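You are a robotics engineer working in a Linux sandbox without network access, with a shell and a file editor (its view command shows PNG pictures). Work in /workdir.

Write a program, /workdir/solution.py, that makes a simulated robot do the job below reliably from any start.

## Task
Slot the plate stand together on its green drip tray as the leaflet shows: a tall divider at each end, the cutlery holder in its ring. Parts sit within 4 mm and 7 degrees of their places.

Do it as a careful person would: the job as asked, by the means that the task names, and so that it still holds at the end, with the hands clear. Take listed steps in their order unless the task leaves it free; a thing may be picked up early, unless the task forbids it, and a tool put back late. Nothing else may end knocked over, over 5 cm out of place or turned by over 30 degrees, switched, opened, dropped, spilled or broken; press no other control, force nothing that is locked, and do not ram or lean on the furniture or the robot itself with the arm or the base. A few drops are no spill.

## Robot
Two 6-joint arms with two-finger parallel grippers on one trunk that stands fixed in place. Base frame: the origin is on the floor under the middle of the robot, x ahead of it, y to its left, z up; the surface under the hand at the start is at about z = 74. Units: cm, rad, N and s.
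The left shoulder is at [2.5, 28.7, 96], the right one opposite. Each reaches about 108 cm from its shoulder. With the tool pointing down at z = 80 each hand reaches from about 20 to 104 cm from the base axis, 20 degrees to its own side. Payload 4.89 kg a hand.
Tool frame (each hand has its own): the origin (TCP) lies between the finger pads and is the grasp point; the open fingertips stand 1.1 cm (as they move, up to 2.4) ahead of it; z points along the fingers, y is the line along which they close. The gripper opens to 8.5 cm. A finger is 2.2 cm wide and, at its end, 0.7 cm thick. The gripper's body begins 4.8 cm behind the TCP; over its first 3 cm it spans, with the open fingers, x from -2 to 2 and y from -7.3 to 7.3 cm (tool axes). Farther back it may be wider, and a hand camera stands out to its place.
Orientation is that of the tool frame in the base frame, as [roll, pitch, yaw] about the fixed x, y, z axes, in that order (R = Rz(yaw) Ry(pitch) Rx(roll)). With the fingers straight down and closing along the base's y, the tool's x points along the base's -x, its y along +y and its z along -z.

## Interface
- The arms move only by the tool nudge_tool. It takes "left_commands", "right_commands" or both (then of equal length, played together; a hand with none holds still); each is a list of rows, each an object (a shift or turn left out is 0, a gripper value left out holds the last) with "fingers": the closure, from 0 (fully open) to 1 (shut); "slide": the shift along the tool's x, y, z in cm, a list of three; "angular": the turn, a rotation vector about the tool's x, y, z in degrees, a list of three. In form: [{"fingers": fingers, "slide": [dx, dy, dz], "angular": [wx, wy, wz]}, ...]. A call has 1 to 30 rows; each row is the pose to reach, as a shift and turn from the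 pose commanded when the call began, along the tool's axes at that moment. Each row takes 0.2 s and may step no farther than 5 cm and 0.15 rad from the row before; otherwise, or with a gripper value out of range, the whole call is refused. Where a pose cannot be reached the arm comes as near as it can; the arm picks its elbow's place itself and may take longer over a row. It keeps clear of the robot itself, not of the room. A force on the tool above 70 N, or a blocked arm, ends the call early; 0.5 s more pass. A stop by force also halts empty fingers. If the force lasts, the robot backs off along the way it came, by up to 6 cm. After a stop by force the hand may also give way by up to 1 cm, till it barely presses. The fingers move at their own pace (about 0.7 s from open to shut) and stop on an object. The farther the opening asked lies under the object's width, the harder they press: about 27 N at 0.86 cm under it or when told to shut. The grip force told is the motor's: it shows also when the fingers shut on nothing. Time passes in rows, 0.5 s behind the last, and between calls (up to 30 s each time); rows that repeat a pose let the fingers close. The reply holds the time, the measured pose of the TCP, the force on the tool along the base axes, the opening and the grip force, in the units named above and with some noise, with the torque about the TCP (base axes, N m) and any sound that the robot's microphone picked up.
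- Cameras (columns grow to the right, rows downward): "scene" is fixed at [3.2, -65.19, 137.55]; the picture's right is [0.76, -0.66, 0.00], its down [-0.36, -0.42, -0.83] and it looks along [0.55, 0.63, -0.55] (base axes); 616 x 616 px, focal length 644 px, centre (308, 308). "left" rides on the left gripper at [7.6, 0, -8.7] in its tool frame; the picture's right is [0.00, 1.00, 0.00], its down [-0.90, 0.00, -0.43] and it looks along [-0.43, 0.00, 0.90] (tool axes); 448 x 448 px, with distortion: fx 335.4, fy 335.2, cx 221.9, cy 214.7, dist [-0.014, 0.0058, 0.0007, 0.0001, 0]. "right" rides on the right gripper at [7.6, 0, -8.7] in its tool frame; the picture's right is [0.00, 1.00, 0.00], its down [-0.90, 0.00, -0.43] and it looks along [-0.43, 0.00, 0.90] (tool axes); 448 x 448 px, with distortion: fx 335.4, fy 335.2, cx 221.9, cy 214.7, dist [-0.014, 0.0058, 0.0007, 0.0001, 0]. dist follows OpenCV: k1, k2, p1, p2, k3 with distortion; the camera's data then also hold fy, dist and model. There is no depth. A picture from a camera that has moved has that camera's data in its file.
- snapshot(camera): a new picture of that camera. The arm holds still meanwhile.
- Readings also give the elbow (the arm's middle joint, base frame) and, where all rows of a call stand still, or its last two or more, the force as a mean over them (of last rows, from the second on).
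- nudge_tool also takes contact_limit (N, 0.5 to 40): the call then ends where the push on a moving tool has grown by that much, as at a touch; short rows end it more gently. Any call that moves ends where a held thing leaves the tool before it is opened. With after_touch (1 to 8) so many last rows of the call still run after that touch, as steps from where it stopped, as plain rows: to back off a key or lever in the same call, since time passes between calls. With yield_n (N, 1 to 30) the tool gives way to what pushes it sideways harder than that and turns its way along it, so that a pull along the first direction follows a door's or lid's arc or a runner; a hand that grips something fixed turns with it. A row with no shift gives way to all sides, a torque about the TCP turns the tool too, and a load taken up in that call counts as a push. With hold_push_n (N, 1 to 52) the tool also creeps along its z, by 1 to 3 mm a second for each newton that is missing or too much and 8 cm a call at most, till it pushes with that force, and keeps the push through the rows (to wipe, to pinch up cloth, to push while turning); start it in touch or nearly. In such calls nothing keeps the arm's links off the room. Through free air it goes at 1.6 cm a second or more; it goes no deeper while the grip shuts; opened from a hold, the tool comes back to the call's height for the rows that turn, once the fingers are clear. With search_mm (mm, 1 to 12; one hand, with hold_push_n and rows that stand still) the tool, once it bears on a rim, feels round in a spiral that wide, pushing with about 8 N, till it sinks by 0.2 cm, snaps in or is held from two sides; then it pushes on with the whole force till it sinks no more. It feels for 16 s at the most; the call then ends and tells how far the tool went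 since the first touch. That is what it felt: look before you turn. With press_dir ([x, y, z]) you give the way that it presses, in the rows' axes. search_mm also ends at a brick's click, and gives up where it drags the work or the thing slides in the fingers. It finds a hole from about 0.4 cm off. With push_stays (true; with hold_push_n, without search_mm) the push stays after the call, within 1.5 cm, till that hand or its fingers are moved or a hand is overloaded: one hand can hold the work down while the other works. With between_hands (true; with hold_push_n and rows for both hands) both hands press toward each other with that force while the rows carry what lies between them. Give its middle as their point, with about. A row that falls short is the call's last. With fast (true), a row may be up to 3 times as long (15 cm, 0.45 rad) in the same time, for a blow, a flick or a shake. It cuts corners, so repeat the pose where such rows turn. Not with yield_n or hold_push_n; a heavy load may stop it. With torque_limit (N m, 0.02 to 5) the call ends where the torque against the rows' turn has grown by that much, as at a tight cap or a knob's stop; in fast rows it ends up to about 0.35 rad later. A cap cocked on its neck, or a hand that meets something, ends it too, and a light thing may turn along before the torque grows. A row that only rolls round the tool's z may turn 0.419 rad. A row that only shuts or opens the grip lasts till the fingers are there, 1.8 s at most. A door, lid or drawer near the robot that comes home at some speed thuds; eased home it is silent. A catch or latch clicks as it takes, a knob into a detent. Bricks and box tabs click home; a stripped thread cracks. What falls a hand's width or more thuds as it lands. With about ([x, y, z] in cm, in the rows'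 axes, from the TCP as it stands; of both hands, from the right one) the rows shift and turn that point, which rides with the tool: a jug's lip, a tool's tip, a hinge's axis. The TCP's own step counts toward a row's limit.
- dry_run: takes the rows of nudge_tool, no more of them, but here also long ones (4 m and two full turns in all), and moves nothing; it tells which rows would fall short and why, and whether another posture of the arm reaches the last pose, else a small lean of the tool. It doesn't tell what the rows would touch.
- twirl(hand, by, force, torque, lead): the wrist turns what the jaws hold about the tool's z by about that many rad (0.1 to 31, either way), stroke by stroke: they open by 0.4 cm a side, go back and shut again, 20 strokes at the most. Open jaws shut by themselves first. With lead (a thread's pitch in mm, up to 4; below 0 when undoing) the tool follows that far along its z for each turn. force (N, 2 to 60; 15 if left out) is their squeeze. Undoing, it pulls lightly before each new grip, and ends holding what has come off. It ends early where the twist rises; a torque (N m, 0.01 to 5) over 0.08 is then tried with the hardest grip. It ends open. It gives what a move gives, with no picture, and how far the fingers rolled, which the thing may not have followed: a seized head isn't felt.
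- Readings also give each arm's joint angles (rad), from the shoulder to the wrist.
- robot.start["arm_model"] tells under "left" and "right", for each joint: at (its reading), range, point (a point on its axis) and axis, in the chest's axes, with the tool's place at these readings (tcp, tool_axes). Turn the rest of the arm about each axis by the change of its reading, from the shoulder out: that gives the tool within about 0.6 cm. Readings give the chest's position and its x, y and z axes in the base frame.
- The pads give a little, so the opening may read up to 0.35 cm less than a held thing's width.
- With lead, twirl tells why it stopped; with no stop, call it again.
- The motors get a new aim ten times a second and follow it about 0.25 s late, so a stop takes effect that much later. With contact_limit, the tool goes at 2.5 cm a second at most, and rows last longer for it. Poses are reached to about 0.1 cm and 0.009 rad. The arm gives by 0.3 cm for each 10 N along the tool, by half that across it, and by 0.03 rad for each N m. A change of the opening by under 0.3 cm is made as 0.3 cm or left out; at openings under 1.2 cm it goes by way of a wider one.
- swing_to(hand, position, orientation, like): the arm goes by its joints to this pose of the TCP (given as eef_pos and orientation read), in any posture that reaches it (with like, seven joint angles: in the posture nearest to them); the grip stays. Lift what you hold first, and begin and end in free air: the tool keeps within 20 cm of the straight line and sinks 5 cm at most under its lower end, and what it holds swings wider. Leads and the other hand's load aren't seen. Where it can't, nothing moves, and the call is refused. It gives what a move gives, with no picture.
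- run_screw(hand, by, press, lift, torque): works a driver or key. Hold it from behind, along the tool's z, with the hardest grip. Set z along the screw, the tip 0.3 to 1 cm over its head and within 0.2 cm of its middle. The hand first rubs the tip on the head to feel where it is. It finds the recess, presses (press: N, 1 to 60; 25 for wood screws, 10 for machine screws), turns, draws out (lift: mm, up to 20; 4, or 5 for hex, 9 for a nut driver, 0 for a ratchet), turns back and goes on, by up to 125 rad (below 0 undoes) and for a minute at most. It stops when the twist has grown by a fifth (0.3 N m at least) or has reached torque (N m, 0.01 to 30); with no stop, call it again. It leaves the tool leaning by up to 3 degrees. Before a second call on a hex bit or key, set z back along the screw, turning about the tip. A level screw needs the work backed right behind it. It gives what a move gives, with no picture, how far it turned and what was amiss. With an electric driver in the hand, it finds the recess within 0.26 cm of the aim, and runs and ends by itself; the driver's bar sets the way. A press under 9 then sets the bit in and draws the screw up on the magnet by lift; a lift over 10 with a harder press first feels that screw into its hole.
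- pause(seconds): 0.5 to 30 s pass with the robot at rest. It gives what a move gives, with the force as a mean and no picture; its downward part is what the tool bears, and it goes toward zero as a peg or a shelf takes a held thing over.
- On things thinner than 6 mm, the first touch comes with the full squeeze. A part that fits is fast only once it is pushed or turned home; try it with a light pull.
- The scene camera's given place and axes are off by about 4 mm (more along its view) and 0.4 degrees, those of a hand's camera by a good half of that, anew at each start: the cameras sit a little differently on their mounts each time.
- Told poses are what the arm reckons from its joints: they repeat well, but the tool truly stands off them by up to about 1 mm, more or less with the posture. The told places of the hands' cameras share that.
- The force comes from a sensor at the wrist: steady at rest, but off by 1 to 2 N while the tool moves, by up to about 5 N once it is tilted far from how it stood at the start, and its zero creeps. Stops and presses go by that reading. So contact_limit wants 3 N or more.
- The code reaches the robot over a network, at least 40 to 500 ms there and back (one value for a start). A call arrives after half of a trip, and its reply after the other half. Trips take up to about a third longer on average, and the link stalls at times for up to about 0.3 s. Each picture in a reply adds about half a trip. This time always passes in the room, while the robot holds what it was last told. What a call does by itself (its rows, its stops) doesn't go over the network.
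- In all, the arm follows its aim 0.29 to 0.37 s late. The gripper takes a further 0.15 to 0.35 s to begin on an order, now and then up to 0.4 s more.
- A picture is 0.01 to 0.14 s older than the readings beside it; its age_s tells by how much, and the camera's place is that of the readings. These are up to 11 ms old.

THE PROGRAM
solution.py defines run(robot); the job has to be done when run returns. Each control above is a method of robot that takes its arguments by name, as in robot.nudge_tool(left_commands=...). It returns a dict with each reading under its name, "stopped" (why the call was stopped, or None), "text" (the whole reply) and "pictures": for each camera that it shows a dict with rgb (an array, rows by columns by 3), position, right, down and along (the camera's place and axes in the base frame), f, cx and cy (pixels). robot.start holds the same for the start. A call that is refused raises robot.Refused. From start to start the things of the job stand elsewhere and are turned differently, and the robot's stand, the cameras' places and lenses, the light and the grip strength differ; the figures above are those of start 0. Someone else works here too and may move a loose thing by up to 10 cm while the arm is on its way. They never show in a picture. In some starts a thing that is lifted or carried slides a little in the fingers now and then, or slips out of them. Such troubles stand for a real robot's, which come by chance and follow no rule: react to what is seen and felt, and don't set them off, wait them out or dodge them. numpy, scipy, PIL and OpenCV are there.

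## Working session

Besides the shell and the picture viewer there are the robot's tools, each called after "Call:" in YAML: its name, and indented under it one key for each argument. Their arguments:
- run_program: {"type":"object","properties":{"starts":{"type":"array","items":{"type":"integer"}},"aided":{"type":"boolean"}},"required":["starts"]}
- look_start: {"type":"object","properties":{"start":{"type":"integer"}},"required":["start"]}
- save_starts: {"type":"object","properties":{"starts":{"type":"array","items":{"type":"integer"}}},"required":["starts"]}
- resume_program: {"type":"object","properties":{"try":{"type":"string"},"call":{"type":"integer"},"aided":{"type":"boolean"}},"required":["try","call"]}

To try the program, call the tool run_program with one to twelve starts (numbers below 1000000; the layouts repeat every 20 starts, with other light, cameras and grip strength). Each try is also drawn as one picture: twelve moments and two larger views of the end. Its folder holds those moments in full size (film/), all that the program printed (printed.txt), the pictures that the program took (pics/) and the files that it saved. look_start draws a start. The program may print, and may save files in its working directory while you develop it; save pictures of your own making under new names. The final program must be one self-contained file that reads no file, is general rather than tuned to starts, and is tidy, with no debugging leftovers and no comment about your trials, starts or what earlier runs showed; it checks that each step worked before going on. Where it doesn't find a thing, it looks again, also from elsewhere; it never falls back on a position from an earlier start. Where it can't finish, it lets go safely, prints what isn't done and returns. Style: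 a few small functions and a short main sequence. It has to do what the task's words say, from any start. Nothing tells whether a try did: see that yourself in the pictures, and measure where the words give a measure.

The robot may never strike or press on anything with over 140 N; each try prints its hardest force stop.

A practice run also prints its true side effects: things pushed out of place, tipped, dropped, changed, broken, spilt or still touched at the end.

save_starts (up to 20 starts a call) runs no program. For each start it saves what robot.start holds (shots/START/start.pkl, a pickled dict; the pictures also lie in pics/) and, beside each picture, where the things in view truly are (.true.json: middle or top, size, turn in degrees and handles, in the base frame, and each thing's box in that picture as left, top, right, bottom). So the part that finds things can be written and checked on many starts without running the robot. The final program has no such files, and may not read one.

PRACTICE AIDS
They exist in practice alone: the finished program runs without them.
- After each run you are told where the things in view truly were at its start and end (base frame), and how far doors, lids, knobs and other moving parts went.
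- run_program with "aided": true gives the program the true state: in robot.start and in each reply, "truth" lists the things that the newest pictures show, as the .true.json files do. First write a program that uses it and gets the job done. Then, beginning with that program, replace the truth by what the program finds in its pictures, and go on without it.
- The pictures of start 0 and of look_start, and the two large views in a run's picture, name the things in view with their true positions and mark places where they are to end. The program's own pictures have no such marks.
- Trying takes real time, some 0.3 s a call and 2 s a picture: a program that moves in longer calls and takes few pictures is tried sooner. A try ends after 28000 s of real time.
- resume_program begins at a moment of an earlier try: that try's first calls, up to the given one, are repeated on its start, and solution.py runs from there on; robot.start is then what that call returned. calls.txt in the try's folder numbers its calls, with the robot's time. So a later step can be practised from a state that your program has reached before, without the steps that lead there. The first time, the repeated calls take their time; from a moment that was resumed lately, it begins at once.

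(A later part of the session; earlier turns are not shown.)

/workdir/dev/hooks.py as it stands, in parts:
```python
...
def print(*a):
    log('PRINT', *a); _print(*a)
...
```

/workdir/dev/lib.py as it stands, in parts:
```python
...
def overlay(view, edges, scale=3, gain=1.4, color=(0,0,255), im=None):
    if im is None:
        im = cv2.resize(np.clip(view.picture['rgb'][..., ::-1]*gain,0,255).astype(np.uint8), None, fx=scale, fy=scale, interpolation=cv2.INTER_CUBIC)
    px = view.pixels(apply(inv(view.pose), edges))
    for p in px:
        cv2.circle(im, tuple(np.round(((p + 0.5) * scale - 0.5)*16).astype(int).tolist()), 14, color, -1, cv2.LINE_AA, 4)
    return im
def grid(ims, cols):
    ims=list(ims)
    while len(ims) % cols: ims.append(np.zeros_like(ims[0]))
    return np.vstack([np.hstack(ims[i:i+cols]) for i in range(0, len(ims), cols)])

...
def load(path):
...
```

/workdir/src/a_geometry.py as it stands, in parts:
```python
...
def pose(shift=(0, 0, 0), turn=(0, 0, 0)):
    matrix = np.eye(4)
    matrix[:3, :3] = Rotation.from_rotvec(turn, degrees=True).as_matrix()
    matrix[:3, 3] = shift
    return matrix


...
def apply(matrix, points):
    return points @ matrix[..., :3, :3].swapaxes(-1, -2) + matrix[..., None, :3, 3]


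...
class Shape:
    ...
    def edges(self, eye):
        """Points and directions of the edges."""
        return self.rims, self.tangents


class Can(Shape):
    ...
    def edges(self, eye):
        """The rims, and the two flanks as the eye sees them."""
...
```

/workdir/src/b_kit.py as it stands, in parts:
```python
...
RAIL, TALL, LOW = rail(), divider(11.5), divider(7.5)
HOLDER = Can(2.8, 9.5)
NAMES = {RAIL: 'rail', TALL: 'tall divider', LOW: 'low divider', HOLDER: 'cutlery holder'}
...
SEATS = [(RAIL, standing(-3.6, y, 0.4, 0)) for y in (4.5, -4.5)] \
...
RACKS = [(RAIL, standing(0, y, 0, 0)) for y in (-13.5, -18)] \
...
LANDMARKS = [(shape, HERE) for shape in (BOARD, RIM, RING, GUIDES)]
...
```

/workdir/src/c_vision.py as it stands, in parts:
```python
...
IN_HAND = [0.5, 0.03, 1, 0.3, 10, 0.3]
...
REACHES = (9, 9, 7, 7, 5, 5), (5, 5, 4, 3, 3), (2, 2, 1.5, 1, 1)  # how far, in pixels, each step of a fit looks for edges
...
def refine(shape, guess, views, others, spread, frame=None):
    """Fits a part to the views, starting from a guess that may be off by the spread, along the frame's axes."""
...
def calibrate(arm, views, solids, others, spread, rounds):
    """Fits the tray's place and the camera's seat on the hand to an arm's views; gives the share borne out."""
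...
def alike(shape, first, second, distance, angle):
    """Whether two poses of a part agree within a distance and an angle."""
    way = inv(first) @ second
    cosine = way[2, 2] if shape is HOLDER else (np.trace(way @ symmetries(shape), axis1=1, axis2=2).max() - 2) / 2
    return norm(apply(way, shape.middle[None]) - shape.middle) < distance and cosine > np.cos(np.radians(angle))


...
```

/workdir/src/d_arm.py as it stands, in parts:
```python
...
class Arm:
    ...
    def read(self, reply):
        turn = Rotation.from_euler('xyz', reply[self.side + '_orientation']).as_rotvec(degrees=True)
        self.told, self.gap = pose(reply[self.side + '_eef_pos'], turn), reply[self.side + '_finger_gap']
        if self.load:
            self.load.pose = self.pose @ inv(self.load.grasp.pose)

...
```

```bash
cd /workdir && sed -n '58,76p' runs/012_start6/calls.txt; cat > solution.py <<'EOF'
def run(robot):
    print(robot.start['text'])
    r = robot.nudge_tool(left_commands=[dict(slide=[0,0,0])], hold_push_n=8, search_mm=4, press_dir=[0,0,1])
    print(r['text'])
    r = robot.snapshot(camera='scene')
EOF
```

```text
58 104.5 s nudge_tool
59 105.1 s snapshot
60 105.9 s snapshot
61 107.9 s nudge_tool
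62 109.4 s nudge_tool
63 112.1 s nudge_tool
64 125.2 s nudge_tool
65 127.2 s nudge_tool
66 128.8 s nudge_tool
67 129.3 s dry_run
68 130.9 s nudge_tool
69 131.5 s snapshot
70 132.2 s snapshot
71 134.3 s nudge_tool
72 136.6 s nudge_tool
73 149.8 s nudge_tool
74 151.5 s nudge_tool
75 153.9 s nudge_tool
76 154.5 s dry_run
```

Call:
resume_program:
  try: "012_start6"
  call: 72

```text
start 6: the program ran to its end; ended at 151 s after 2 calls; force stops 0; side effects: pr rail0 is still touched; picture: runs/013_start6/film.png
truly, at the start (base frame, cm): slotted rail middle [45.3, 3.0, 77.4], turned -90.0 degrees; slotted rail middle [40.8, 3.0, 77.4], turned -90.0 degrees; low divider middle [56.8, 39.0, 78.9], turned -90.0 degrees; low divider middle [56.8, 36.0, 78.9], turned -90.0 degrees; low divider middle [56.8, 33.0, 78.9], turned -90.0 degrees; low divider middle [56.8, 30.0, 78.9], turned -90.0 degrees; low divider middle [56.8, 27.0, 78.9], turned -90.0 degrees; low divider middle [56.8, 24.0, 78.9], turned -90.0 degrees; tall divider middle [60.8, -19.5, 80.9], turned -90.0 degrees; tall divider middle [60.8, -24.0, 80.9], turned -90.0 degrees; cutlery holder middle [42.1, -27.7, 79.9], turned 38.0 degrees; plate stand leaflet middle [89.4, 21.6, 87.3], turned -78.0 degrees; drip tray middle [58.8, 3.0, 76.1], turned -90.0 degrees; plate stand board middle [54.8, 3.0, 75.9], turned -90.0 degrees
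truly, at the end (base frame, cm): slotted rail middle [63.4, 6.5, 78.9], turned -90.0 degrees; slotted rail middle [40.8, 3.0, 77.4], turned -90.0 degrees; low divider middle [56.8, 39.0, 78.9], turned -90.0 degrees; low divider middle [56.8, 36.0, 78.9], turned -90.0 degrees; low divider middle [56.8, 33.0, 78.9], turned -90.0 degrees; low divider middle [56.8, 30.0, 78.9], turned -90.0 degrees; low divider middle [56.8, 27.0, 78.9], turned -90.0 degrees; low divider middle [56.8, 24.0, 78.9], turned -90.0 degrees; tall divider middle [60.8, -19.5, 80.9], turned -90.0 degrees; tall divider middle [60.8, -24.0, 80.9], turned -90.0 degrees; cutlery holder middle [42.1, -27.7, 79.9], turned 38.0 degrees; drip tray middle [58.8, 3.0, 76.1], turned -90.0 degrees; plate stand board middle [54.8, 3.0, 75.9], turned -90.0 degrees; plate stand leaflet middle [89.4, 21.6, 87.3], turned -78.0 degrees
t: 136.6
left_eef_pos: [63.38, 6.62, 80.1]
left_orientation: [-3.122, -0.007, 1.566]
left_wrist_force: [0.2, -0.4, -0.6]
left_moment: [0.06, 0.03, 0.02]
left_finger_gap: 0.99
left_gripper_force: 42.8
left_joint angles: [0.353, 0.667, 0.0, 1.592, 2.238, 1.569, -1.223]
left_elbow: [30.39, 32.32, 129.39]
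left hand out of reach, approached as far as the arm can: row 6 (row 6: the arm would meet the other arm; short by 0.5 cm and 0.0 rad)
right_eef_pos: [46.85, 9.6, 98.32]
right_orientation: [-3.14, 0.606, 2.965]
right_wrist_force: [0.7, 0.1, -0.5]
right_moment: [-0.01, 0.06, -0.01]
right_finger_gap: 8.51
right_gripper_force: 0.1
right_joint angles: [0.88, 0.387, 0.0, 1.728, 2.442, 2.089, 0.969]
right_elbow: [15.7, -29.19, 135.31]
left joints allow a turn about the tool's z of: [1.745, -4.189]
chest position: [-0.01, -0.02, 96.0]
chest axes: [[1.0, 0.0, 0.0], [0.0, 1.0, 0.0], [0.0, 0.0, 1.0]]
t: 149.8
left_eef_pos: [63.38, 6.62, 79.97]
left_orientation: [-3.122, -0.007, 1.566]
left_wrist_force: [0.2, 0.3, -0.4]
left_mean force: [0.01, 0.12, -0.28]
left_moment: [-0.03, 0.02, 0.02]
left_finger_gap: 0.99
left_gripper_force: 42.7
left_joint angles: [0.353, 0.668, 0.0, 1.592, 2.239, 1.569, -1.223]
left_elbow: [30.49, 32.31, 129.29]
left hand out of reach, approached as far as the arm can: row 1 (row 1: the arm would meet the robot's body; short by 0.0 cm and 0.0 rad)
right_eef_pos: [46.85, 9.6, 98.32]
right_orientation: [-3.14, 0.606, 2.965]
right_wrist_force: [0.9, 0.0, -0.4]
right_mean force: [0.77, 0.03, -0.39]
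right_moment: [0.0, 0.09, 0.0]
right_finger_gap: 8.51
right_gripper_force: 0.0
right_joint angles: [0.88, 0.387, 0.0, 1.728, 2.442, 2.089, 0.969]
right_elbow: [15.7, -29.19, 135.31]
left joints allow a turn about the tool's z of: [1.745, -4.189]
chest position: [-0.01, -0.02, 96.0]
chest axes: [[1.0, 0.0, 0.0], [0.0, 1.0, 0.0], [0.0, 0.0, 1.0]]
```

```bash
cd /workdir && for s in 0 2 13; do echo == $s; grep -v -e dry -e '^left_' runs/012_start$s/log.txt | grep -e calib -e 'views=[12] ' -e withdraw -e FEEL -e stop | sed -e 's/stop stopped in//; s/: the force on the tool.*//; s/divider//; s/yaw.*//; s/best//; s/  */ /g' | cut -c1-130; done | head -150
```

```text
== 0
[24 33s] calibrate right 6 0.72 [63.68 -6.9 75.08] [ 0.01 0.01 -90.02] [-0.29 -0.06 -0.03] [ 0.01 0.05 -0.06]
[43 60s] calibrate left 6 0.72 [63.75 -7.09 75.18] [ 0.01 0. -89.97] [ 0.12 0.17 -0.04] [-0.14 0.13 -0.13]
[47 75s] rail n=1 views=1 ev=74 share=0.83 moved [ 0.08 -0.03 -0. ] 0.1deg ERR [-0.15 0.02 -0.12] 
[57 94s] rail n=6 views=2 ev=143 share=0.75 moved [-0.08 -0.09 -0.05] 0.8deg ERR [-0.08 0.07 -0.16] 
[60 102s] row 10 (right hand)
[60 102s] withdraw right part at [-3.64 4.54 0.41] gap 0.99
[66 108s] rail n=2 views=2 ev=219 share=0.77 moved [0.01 0. 0.07] 0.2deg ERR [-0.12 0.08 -0.06] 
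[72 124s] rail n=1 views=1 ev=63 share=0.80 moved [ 0.06 -0.02 -0. ] 0.0deg ERR [-0.14 0.04 -0.11] 
[81 142s] rail n=6 views=2 ev=151 share=0.77 moved [-0.1 -0.09 0.01] 0.7deg ERR [-0.08 0.03 -0.04] 
[83 148s] withdraw right part at [-3.56 -4.44 0.45] gap 0.99
[89 154s] rail n=2 views=2 ev=238 share=0.82 moved [0.05 0.03 0.03] 0.4deg ERR [-0.1 0.04 -0.09] 
[96 170s] tall n=1 views=1 ev=42 share=0.95 moved [-0.02 0.04 -0. ] 0.0deg ERR [-0.06 0.11 -0.05] 
[109 195s] tall n=6 views=2 ev=127 share=0.86 moved [-0. -0.12 0.05] 0.7deg ERR [-0.21 0.1 -0.13] 
[111 203s] row 17 (right hand)
[111 203s] withdraw right part at [-14.06 0.04 1.23] gap 0.81
[117 209s] tall n=2 views=2 ev=137 share=0.83 moved [-0.03 0.06 0.07] 0.3deg ERR [-0.16 0.13 -0. ] 
[122 222s] tall n=1 views=1 ev=42 share=0.95 moved [-0.04 -0.01 -0. ] 0.0deg ERR [-0.1 0.13 -0.06] 
[131 240s] tall n=6 views=2 ev=125 share=0.85 moved [-0.02 -0.02 -0.04] 0.7deg ERR [-0.09 0.11 -0.12] 
[133 248s] row 17 (right hand)
[133 248s] withdraw right part at [ 6.87 -0.02 1.2 ] gap 0.81
[139 254s] tall n=2 views=2 ev=138 share=0.80 moved [-0.07 -0.06 0.03] 0.2deg ERR [-0.16 0.07 -0.04] 
[145 268s] low n=1 views=1 ev=39 share=0.89 moved [ 0.04 -0.11 0. ] 0.0deg ERR [-0.22 0.06 -0.04] 
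[157 292s] low n=6 views=2 ev=91 share=0.79 moved [0.11 0.01 0.06] 0.2deg ERR [-0.15 0.1 -0.07] 
[160 300s] withdraw left part at [ 3.84 -0.01 3.39] gap 0.81
[166 308s] low n=2 views=2 ev=111 share=0.88 moved [-0.1 0.05 -0.07] 0.5deg ERR [-0.06 0.07 -0.15] 
[173 324s] low n=1 views=1 ev=40 share=0.92 moved [ 0.02 -0.14 0. ] 0.0deg ERR [-0.24 0.07 -0.06] 
[185 348s] low n=6 views=2 ev=82 share=0.78 moved [ 0.07 0.03 -0.01] 0.3deg ERR [-0.16 0.16 -0.12] 
[187 355s] withdraw left part at [0.88 0.01 2.38] gap 0.81
[193 363s] low n=2 views=2 ev=119 share=0.90 moved [-0.01 -0.11 0.16] 0.6deg ERR [-0.3 0.08 0.09] 
[200 378s] low n=1 views=1 ev=40 share=0.91 moved [ 0.04 -0.14 0. ] 0.1deg ERR [-0.23 0.06 -0.05] 
[211 400s] low n=6 views=2 ev=80 share=0.76 moved [0.06 0.11 0.06] 0.4deg ERR [-0.14 0.11 -0.12] 
[214 410s] row 17 (left hand)
[214 410s] withdraw left part at [-2.04 -0. 1.26] gap 0.81
[220 417s] low n=2 views=2 ev=116 share=0.89 moved [ 0.01 -0.07 0.05] 0.8deg ERR [-0.16 0.15 -0.02] 
[225 429s] low n=1 views=1 ev=41 share=0.93 moved [ 0.03 -0.02 0. ] 0.1deg ERR [-0.15 0.06 -0.06] 
[235 450s] low n=6 views=2 ev=81 share=0.76 moved [ 0.06 0.03 -0.41] 0.4deg ERR [-0.14 0.14 -0.12] 
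[239 460s] row 13 (left hand)
[240 468s] FEEL t: 468.2
[240 468s] withdraw left part at [-5.01 -0.28 1.3 ] gap 0.81
[246 476s] low n=2 views=2 ev=92 share=0.86 moved [ 0.15 -0.37 0.08] 1.0deg ERR [-0.24 0.05 0.01] 
[253 493s] low n=1 views=1 ev=59 share=0.88 moved [-0.02 0.15 0. ] 0.1deg ERR [-0.09 0.08 0.01] 
[265 514s] low n=6 views=2 ev=112 share=0.85 moved [-0.07 -0.13 -0.04] 0.9deg ERR [-0.19 0.08 -0.04] 
[268 521s] row 8 (right hand)
[269 530s] FEEL t: 529.8
[269 530s] withdraw right part at [-4.9 -0.28 1.23] gap 0.81
[275 536s] low n=2 views=2 ev=121 share=0.83 moved [ 0.1 -0.19 0.04] 0.5deg ERR [-0.11 0.16 -0.03] 
[280 548s] low n=1 views=1 ev=40 share=0.91 moved [ 0.02 -0.18 0. ] 0.2deg ERR [-0.24 0.06 -0.05] 
[290 569s] low n=6 views=2 ev=81 share=0.77 moved [ 0.06 0.14 -0.01] 0.6deg ERR [-0.12 0.09 -0.05] 
[292 576s] row 13 (left hand)
[292 576s] withdraw left part at [-8. -0.08 2.88] gap 0.81
[298 584s] low n=2 views=2 ev=113 share=0.88 moved [ 0.12 -0.32 0.12] 0.7deg ERR [-0.19 0.06 0.05] 
[303 598s] low n=1 views=1 ev=40 share=0.91 moved [ 0.06 -0.16 0. ] 0.1deg ERR [-0.23 0.04 -0.07] 
[313 618s] low n=6 views=2 ev=82 share=0.74 moved [0.09 0.1 0.04] 0.3deg ERR [-0.18 0.13 -0.12] 
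[316 626s] row 8 (left hand)
[317 644s] FEEL t: 644.5
[317 644s] withdraw left part at [-11.16 -0.18 2.84] gap 0.81
[346 691s] cutlery holder n=1 views=1 ev=53 share=0.75 moved [-0.04 0.05 -0.01] 0.6deg ERR [-0.08 0.11 -0.12] 
[359 716s] cutlery holder n=6 views=2 ev=39 share=0.58 moved [-0.12 -0.12 0.02] 0.5deg ERR [-0.07 0.17 -0.06] 
[363 725s] row 11 (right hand)
[363 725s] withdraw right part at [13.32 0. 0.48] gap 5.8
[369 732s] cutlery holder n=2 views=2 ev=91 share=0.75 moved [ 0.12 -0.13 -0.05] 8.1deg ERR [-0.21 0.13 -0.13] 
== 2
[24 28s] calibrate right 6 0.69 [ 78.71 -17.15 75.09] [ 0.01 0.03 -90.02] [ 0.23 0.2 -0.04] [-0.1 -0.21 -0.09]
[45 54s] calibrate left 6 0.67 [ 78.85 -16.93 75.14] [ 0.02 0.04 -89.94] [-0.13 -0.17 0.08] [-0.04 0.18 -0.05]
[50 69s] rail n=1 views=1 ev=72 share=0.83 moved [ 0.06 -0.02 0. ] 0.1deg ERR [-0.12 -0.22 -0.1 ] 
[59 85s] rail n=6 views=2 ev=106 share=0.68 moved [-0.04 -0.05 -0.01] 0.5deg ERR [-0.04 -0.21 -0.06] 
[61 90s] row 10 (right hand)
[61 90s] withdraw right part at [-3.6 4.49 0.44] gap 0.99
[67 96s] rail n=2 views=2 ev=180 share=0.72 moved [ 0. 0.04 -0. ] 1.1deg ERR [-0.09 -0.26 -0.11] 
[74 112s] rail n=1 views=1 ev=60 share=0.76 moved [-0.01 -0.01 -0. ] 0.0deg ERR [-0.11 -0.14 -0.06] 
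[85 130s] rail n=6 views=2 ev=117 share=0.72 moved [ 0.01 -0.04 -0.02] 0.5deg ERR [-0.11 -0.21 -0.13] 
[87 135s] withdraw right part at [-3.62 -4.45 0.73] gap 0.99
[93 140s] rail n=2 views=2 ev=191 share=0.71 moved [ 0.02 -0.14 0.11] 1.6deg ERR [-0.17 -0.25 0. ] 
[101 156s] tall n=1 views=1 ev=39 share=0.91 moved [-0.03 -0.06 -0. ] 0.0deg ERR [-0.14 -0.13 -0.04] 
[112 177s] tall n=6 views=2 ev=108 share=0.85 moved [ 0.07 -0. -0.04] 0.1deg ERR [-0.15 -0.13 -0.09] 
[115 185s] row 17 (right hand)
[115 185s] withdraw right part at [-14.08 0.04 1.2 ] gap 0.8
[121 190s] tall n=2 views=2 ev=118 share=0.87 moved [0.03 0.04 0.02] 0.4deg ERR [-0.16 -0.17 -0.04] 
[128 205s] tall n=1 views=1 ev=40 share=0.91 moved [-0.07 -0.02 -0. ] 0.1deg ERR [-0.09 -0.1 -0.06] 
[137 221s] tall n=6 views=2 ev=98 share=0.80 moved [0.11 0. 0.01] 0.3deg ERR [-0.1 -0.17 -0.12] 
[141 230s] row 17 (right hand)
[141 230s] withdraw right part at [6.84 0.1 1.22] gap 0.8
[147 236s] tall n=2 views=2 ev=114 share=0.81 moved [0.02 0.02 0.01] 0.6deg ERR [-0.16 -0.24 -0.05] 
[153 251s] low n=1 views=1 ev=41 share=0.91 moved [-0.02 -0.04 0. ] 0.0deg ERR [-0.11 -0.12 -0.01] 
[164 271s] low n=6 views=2 ev=83 share=0.75 moved [0.13 0.05 0.03] 0.5deg ERR [-0.03 -0.18 -0.14] 
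[167 278s] withdraw right part at [3.92 0.12 3.45] gap 0.8
[173 283s] low n=2 views=2 ev=115 share=0.85 moved [-0.04 -0.01 -0. ] 0.6deg ERR [-0.1 -0.18 -0.07] 
[179 298s] low n=1 views=1 ev=41 share=0.93 moved [-0.02 -0.06 0. ] 0.0deg ERR [-0.11 -0.14 -0.04] 
[190 319s] low n=6 views=2 ev=68 share=0.70 moved [0.1 0.05 0.02] 0.6deg ERR [-0.08 -0.16 -0.04] 
[194 327s] withdraw right part at [ 0.82 -0.01 2.61] gap 0.8
[200 333s] low n=2 views=2 ev=122 share=0.89 moved [-0.01 -0.04 0.03] 0.4deg ERR [-0.13 -0.23 -0.03] 
[208 350s] low n=1 views=1 ev=42 share=0.93 moved [-0.01 0.03 0. ] 0.1deg ERR [-0.04 -0.14 -0.03] 
[218 369s] low n=6 views=2 ev=77 share=0.74 moved [ 0.09 -0.07 -0.02] 0.6deg ERR [-0.1 -0.13 -0.1 ] 
[221 378s] row 17 (right hand)
[221 378s] withdraw right part at [-2.15 -0.03 1.25] gap 0.8
[227 383s] low n=2 views=2 ev=112 share=0.87 moved [-0.06 -0.08 0.03] 0.3deg ERR [-0.19 -0.2 -0.04] 
[232 395s] low n=1 views=1 ev=38 share=0.87 moved [ 0.06 -0.09 0. ] 0.1deg ERR [-0.16 -0.21 -0.03] 
[243 415s] low n=6 views=2 ev=86 share=0.77 moved [-0.03 0.09 0.06] 0.3deg ERR [-0.11 -0.15 -0.04] 
[246 422s] row 14 (left hand)
[247 431s] FEEL t: 430.8
[247 431s] withdraw left part at [-5.16 -0.22 1.23] gap 0.8
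[254 438s] low n=2 views=2 ev=91 share=0.90 moved [-0.03 -0.29 0.05] 0.9deg ERR [-0.14 -0.22 -0.01] 
[262 453s] low n=1 views=1 ev=38 share=0.88 moved [ 0.06 -0. 0. ] 0.1deg ERR [-0.05 -0.19 -0.04] 
[274 475s] low n=6 views=2 ev=63 share=0.66 moved [-0.01 0.03 0.01] 0.3deg ERR [-0.12 -0.22 -0.09] 
[278 484s] row 12 (left hand)
[278 484s] withdraw left part at [-8.1 0.01 2.89] gap 0.8
[308 529s] low n=1 views=1 ev=38 share=0.87 moved [0.09 0. 0. ] 0.1deg ERR [-0.02 -0.22 -0.05] 
[319 549s] low n=6 views=2 ev=75 share=0.70 moved [-0.03 0.02 0.02] 0.2deg ERR [-0.04 -0.25 -0.11] 
[322 556s] withdraw left part at [-11.11 0.04 3.61] gap 0.8
[328 562s] low n=2 views=2 ev=97 share=0.81 moved [ 0.14 -0.45 0.01] 1.3deg ERR [-0.3 -0.33 -0.05] 
[337 580s] low n=1 views=1 ev=30 share=0.80 moved [-0.06 -0.27 -0. ] 0.3deg ERR [-0.57 -0.28 -0.05] 
[348 597s] low n=6 views=2 ev=56 share=0.76 moved [0.12 0.51 0. ] 0.6deg ERR [-0.04 -0.17 -0.09] 
[352 605s] row 13 (right hand)
[353 623s] FEEL t: 622.7
[353 623s] withdraw right part at [-11.19 -0.16 2.82] gap 0.8
[359 628s] low n=2 views=2 ev=59 share=0.66 moved [-0.1 -0.03 1.36] 3.3deg ERR [-0.22 -0.09 1.3 ] 
[366 644s] low n=1 views=1 ev=29 share=0.71 moved [ 0.13 -0. -0. ] 0.8deg ERR [-0.22 -0.22 1.3 ] 
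[376 660s] low n=6 views=2 ev=50 share=0.72 moved [ 0. -0.25 -1.18] 4.0deg ERR [-0.17 -0.14 0.02] 
[380 669s] withdraw right part at [-11.11 -0.08 1.54] gap 0.8
[386 674s] low n=2 views=2 ev=78 share=0.87 moved [ 0.02 -0.09 0. ] 0.9deg ERR [-0.02 -0.18 -0.05] 
[392 687s] cutlery holder n=1 views=1 ev=57 share=0.78 moved [-0.05 0.05 -0.02] 0.2deg ERR [-0.03 -0.11 -0.09] 
[401 706s] cutlery holder n=6 views=2 ev=53 share=0.67 moved [ 0.08 -0.05 0.05] 0.2deg ERR [-0.04 -0.11 -0.03] 
[406 714s] row 11 (right hand)
[406 714s] withdraw right part at [13.28 -0.04 0.47] gap 5.79
[412 720s] cutlery holder n=2 views=2 ev=75 share=0.70 moved [ 0.1 -0.09 -0.08] 36.1deg ERR [-0.17 -0.2 -0.15] 
== 13
[24 24s] calibrate right 6 0.72 [73.58 2.98 75.04] [ 0.01 0.02 -90.08] [ 0.17 -0. -0.23] [ 0.12 -0. -0.01]
[44 46s] calibrate left 6 0.72 [73.75 2.94 75.12] [ -0.01 0.02 -89.92] [-0.16 -0.02 -0.05] [-0.14 0.17 -0.1 ]
[49 61s] rail n=1 views=1 ev=56 share=0.76 moved [-0.04 0.02 -0. ] 0.1deg ERR [-0.2 0.03 -0.15] 
[59 78s] rail n=6 views=2 ev=148 share=0.82 moved [-0.04 0.02 0. ] 0.2deg ERR [-0.23 0.04 -0.14] 
[61 82s] row 9 (left hand)
[62 101s] FEEL t: 100.6
[62 101s] withdraw left part at [-3.83 4.71 0.32] gap 1.04
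[68 106s] rail n=2 views=2 ev=212 share=0.82 moved [-0.22 0.24 -0.04] 0.8deg ERR [-0.2 -0. -0.2] 
[76 122s] rail n=1 views=1 ev=53 share=0.70 moved [ 0.02 0.03 -0. ] 0.0deg ERR [-0.2 -0.02 -0.12] 
[85 138s] rail n=6 views=2 ev=145 share=0.82 moved [-0.11 0.02 -0.02] 0.3deg ERR [-0.18 -0.01 -0.1 ] 
[87 142s] row 8 (left hand)
[88 151s] FEEL t: 151.0
[88 151s] withdraw left part at [-3.7 -4.46 0.42] gap 1.0
[94 156s] rail n=2 views=2 ev=220 share=0.84 moved [-0.08 0.11 -0.03] 0.8deg ERR [-0.14 -0.03 -0.18] 
[102 170s] tall n=1 views=1 ev=44 share=0.93 moved [-0.09 0.16 -0. ] 0.1deg ERR [-0.06 0.07 -0.09] 
[115 193s] tall n=6 views=2 ev=120 share=0.87 moved [ 0.01 -0.09 0.08] 0.3deg ERR [-0.25 0.04 -0.03] 
[117 199s] row 17 (right hand)
[117 199s] withdraw right part at [-14.13 0.04 1.3 ] gap 0.8
[123 205s] tall n=2 views=2 ev=123 share=0.88 moved [ 0.01 -0. 0.11] 0.5deg ERR [-0.29 0. 0.01] 
[129 217s] tall n=1 views=1 ev=41 share=0.95 moved [-0.09 0.1 -0. ] 0.0deg ERR [-0.13 0.07 -0.1 ] 
[141 236s] tall n=6 views=2 ev=105 share=0.82 moved [ 0.08 -0.12 0.08] 0.7deg ERR [-0.19 0.02 -0.13] 
[143 242s] row 17 (right hand)
[143 242s] withdraw right part at [6.9 0.05 1.27] gap 0.8
```

```bash
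cd /workdir && cat > /tmp/e.py <<'EOF'
exec(open('/workdir/dev/lib.py').read())
import copy
np.set_printoptions(precision=2,suppress=True,linewidth=200)
SN={RAIL: 'slotted rail', TALL: 'tall divider', LOW: 'low divider', HOLDER: 'cutlery holder'}
def true_site(truth,fallback):
    t=[t for t in truth if t['name']=='drip tray']
    return pose([*t[0]['centre'][:2],75.2],[0,0,-90]) if t else fallback
def err(shape,place,view,site):
    c=apply(place,shape.middle[None])[0]
    ts=[apply(inv(site),np.array([t['centre']]))[0] for t in view.truth if t['name']==SN[shape]]
    return c-min(ts,key=lambda t:norm(t-c))
def snap(others):
    out=[]
    for s,p in others:
        for s2,p2 in SEATS+RACKS:
            if s2 is s and alike(s,p,p2,0.6,6): p=p2
        out.append((s,p))
    return out
data=[]
for f in sorted(glob.glob('runs/012_*/fit_*.pkl')):
    d=load(f)
    if len(d[1])==6 and not ('start6' in f and int(f[-8:-4])>380): data.append((f,d))
print(len(data))
def run(name,al=None,use_parts=False,spread=IN_HAND):
    E={}
    for f,(shape,guesses,views,others,res) in data:
        site=true_site(views[0].truth+views[-1].truth,None)
        if site is None: continue
        vs=[copy.copy(v) for v in views]
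        o=snap(others)
        for v in vs:
            v.arm=copy.copy(v.arm)
            if al is not None:
                solids=o[:-5] if use_parts else LANDMARKS
                rest=o[-5:] if use_parts else o[:-9]+o[-5:]
                calibrate(v.arm,[v],solids,rest+[(shape,res)],al,REACHES[1:])
        tool=inv(vs[0].arm.site)@views[0].arm.site@views[0].tools[0][0]
        s=refine(shape,res,vs,o,spread,tool)
        n=s.pose[:3,2]
        ang=np.degrees(np.arccos(abs(n[2]))) if shape is HOLDER else np.degrees(np.arctan2(n[0],n[1])) 
        ang=(ang+45)%90-45
        tilt=np.degrees(np.arcsin(s.pose[2,0]))
        E.setdefault(NAMES[shape],[]).append([*err(shape,s.pose,vs[0],site),ang,tilt,s.share])
    print(name)
    for k,e in E.items():
        e=np.array(e); print('  ',k[:6],len(e),'mean',e.mean(0),'sd',e.std(0),'max',abs(e).max(0)[:5])
if __name__=='__main__':
    T=1e-4
    run('none')
    run('3dof landmarks',[.3,.3,.2,T,T,T]+[T]*6)
    run('3dof parts',[.3,.3,.2,T,T,T]+[T]*6,True)
    run('6dof parts',[.3,.3,.2,.2,.2,.2]+[T]*6,True)
    run('2dof parts',[.3,.3,T,T,T,T]+[T]*6,True)
EOF
time python /tmp/e.py
```

```text
48
none
   rail 9 mean [-0.01  0.03  0.06 -0.05  0.04  0.78] sd [0.06 0.08 0.07 0.12 0.12 0.04] max [0.1  0.24 0.15 0.27 0.29]
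   tall d 8 mean [-0.01 -0.    0.04  0.14 -0.16  0.85] sd [0.03 0.1  0.05 0.26 0.2  0.02] max [0.06 0.15 0.12 0.53 0.64]
   low di 27 mean [ 0.01 -0.02  0.03 -0.14 -0.1   0.76] sd [0.05 0.12 0.04 0.22 0.76 0.04] max [0.11 0.27 0.11 0.55 3.66]
   cutler 4 mean [-0.    0.03  0.08  0.38  0.12  0.7 ] sd [0.04 0.07 0.02 0.15 0.19 0.05] max [0.06 0.1  0.09 0.6  0.38]
3dof landmarks
   rail 9 mean [-0.01  0.04  0.04 -0.08  0.03  0.75] sd [0.04 0.09 0.05 0.18 0.14 0.05] max [0.05 0.27 0.13 0.42 0.22]
   tall d 8 mean [-0.01  0.02  0.07 -0.01 -0.09  0.82] sd [0.04 0.08 0.05 0.29 0.3  0.03] max [0.09 0.16 0.13 0.48 0.75]
   low di 27 mean [-0.01 -0.    0.14 -0.14 -0.13  0.76] sd [0.05 0.11 0.08 0.24 1.05 0.05] max [0.1  0.21 0.25 0.63 5.24]
   cutler 4 mean [-0.04  0.08  0.03  0.4  -0.12  0.69] sd [0.03 0.04 0.03 0.17 0.25 0.03] max [0.08 0.14 0.07 0.65 0.4 ]
3dof parts
   rail 9 mean [ 0.01  0.02  0.05 -0.09  0.01  0.75] sd [0.04 0.05 0.04 0.31 0.18 0.06] max [0.06 0.13 0.12 0.68 0.43]
   tall d 8 mean [ 0.02 -0.01  0.06  0.1  -0.15  0.84] sd [0.02 0.09 0.04 0.23 0.21 0.02] max [0.04 0.14 0.12 0.52 0.63]
   low di 27 mean [-0.01  0.01  0.06 -0.13 -0.06  0.77] sd [0.06 0.07 0.04 0.24 0.87 0.04] max [0.14 0.14 0.15 0.65 4.24]
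   cutler 4 mean [-0.01  0.07  0.05  0.44 -0.    0.67] sd [0.04 0.06 0.09 0.22 0.33 0.06] max [0.07 0.16 0.12 0.76 0.49]
6dof parts
   rail 9 mean [ 0.02  0.01  0.05 -0.02  0.02  0.75] sd [0.04 0.05 0.07 0.37 0.24 0.06] max [0.07 0.13 0.14 0.75 0.62]
   tall d 8 mean [-0.01 -0.02  0.07  0.17 -0.08  0.84] sd [0.03 0.09 0.03 0.27 0.25 0.02] max [0.04 0.15 0.13 0.68 0.5 ]
   low di 27 mean [-0.02  0.02  0.04 -0.12 -0.04  0.75] sd [0.06 0.05 0.05 0.22 0.85 0.05] max [0.15 0.13 0.2  0.6  4.17]
   cutler 4 mean [-0.04  0.04  0.03  0.43 -0.16  0.63] sd [0.05 0.07 0.12 0.2  0.39 0.08] max [0.12 0.15 0.18 0.68 0.55]
2dof parts
   rail 9 mean [ 0.03  0.04  0.07 -0.05  0.04  0.77] sd [0.04 0.04 0.04 0.23 0.14 0.05] max [0.08 0.14 0.13 0.57 0.34]
   tall d 8 mean [ 0.02 -0.    0.03  0.12 -0.17  0.84] sd [0.02 0.08 0.05 0.24 0.23 0.02] max [0.06 0.14 0.09 0.51 0.69]
   low di 27 mean [-0.02  0.01  0.03 -0.14 -0.07  0.75] sd [0.06 0.07 0.04 0.21 0.72 0.06] max [0.16 0.14 0.13 0.6  3.46]
   cutler 4 mean [-0.02  0.08  0.05  0.5  -0.2   0.69] sd [0.04 0.05 0.06 0.23 0.35 0.06] max [0.07 0.14 0.09 0.89 0.73]
real	0m32.165s
user	0m31.449s
sys	0m0.625s
```

```bash
cd /workdir && grep -v -e dry -e '^left_' runs/012_start2/log.txt | sed -n '/^\[32[2-9]/,/^\[386/p' | cut -c1-230; cat > /tmp/a.py <<'EOF'
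exec(open('/workdir/dev/lib.py').read())
ims=[]
for f in ['runs/012_start2/fit_0328.pkl','runs/012_start2/fit_0359.pkl']:
    shape,guesses,views,others,res=load(f)
    print([t for t in views[-1].truth if t['name']=='low divider' and t['centre'][1]>-7])
    for v in views:
        im=overlay(v,v.edges([(shape,res)],others)[0],scale=2)
        ims.append(im)
cv2.imwrite('m0.png',cv2.resize(grid(ims,2),None,fx=0.7,fy=0.7,interpolation=cv2.INTER_AREA))
EOF
python /tmp/a.py
```

```text
[322 556s]    withdraw left part at [-11.11   0.04   3.61] gap 0.8
[328 562s]    best low divider n=2 views=2 ev=97 share=0.81 moved [ 0.14 -0.45  0.01] 1.3deg ERR [-0.3  -0.33 -0.05] yaw -90.0 tilt 0 
[334 573s] plan low divider ('right', 'w', 0.8, 'tip', array([-6. ,  4.4, -0. ]), 'z', array([ 0.02,  0.56, -0.83]), 'x', array([ 0.01, -0.83, -0.56]), 4.71) 0.9s
[337 580s]    best low divider n=1 views=1 ev=30 share=0.80 moved [-0.06 -0.27 -0.  ] 0.3deg ERR [-0.57 -0.28 -0.05] yaw -90.0 tilt 0 
[348 597s]    best low divider n=6 views=2 ev=56 share=0.76 moved [0.12 0.51 0.  ] 0.6deg ERR [-0.04 -0.17 -0.09] yaw -90.0 tilt 0 
[352 605s]    stop stopped in row 13 (right hand): the force on the tool changed by as much as was asked; the [-0.2, 0.4, -0.1] [-0.1, 0.2, 0.7] []
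[353 623s]    FEEL t: 622.7
[353 623s]    withdraw right part at [-11.19  -0.16   2.82] gap 0.8
[359 628s]    best low divider n=2 views=2 ev=59 share=0.66 moved [-0.1  -0.03  1.36] 3.3deg ERR [-0.22 -0.09  1.3 ] yaw -90.0 tilt 0 
[363 638s] plan low divider ('right', 'w', 0.8, 'tip', array([-4.5,  5.9, -0. ]), 'z', array([-0.02,  0.33, -0.95]), 'x', array([ 0.01, -0.95, -0.33]), 4.29) 0.8s
[366 644s]    best low divider n=1 views=1 ev=29 share=0.71 moved [ 0.13 -0.   -0.  ] 0.8deg ERR [-0.22 -0.22  1.3 ] yaw -90.0 tilt 0 
[376 660s]    best low divider n=6 views=2 ev=50 share=0.72 moved [ 0.   -0.25 -1.18] 4.0deg ERR [-0.17 -0.14  0.02] yaw -89.0 tilt 3 
[380 669s]    withdraw right part at [-11.11  -0.08   1.54] gap 0.8
[386 674s]    best low divider n=2 views=2 ev=78 share=0.87 moved [ 0.02 -0.09  0.  ] 0.9deg ERR [-0.02 -0.18 -0.05] yaw -90.0 tilt 0 
[{'name': 'low divider', 'centre': [78.6, -5.8, 80.1], 'size': [0.8, 15.0, 7.5], 'yaw': -90.0, 'tilt': 0, 'foot_top_z': [76.4, 83.9]}]
[{'name': 'low divider', 'centre': [78.7, -5.9, 80.1], 'size': [0.8, 15.0, 7.5], 'yaw': -90.0, 'tilt': 0, 'foot_top_z': [76.4, 83.9]}]
```

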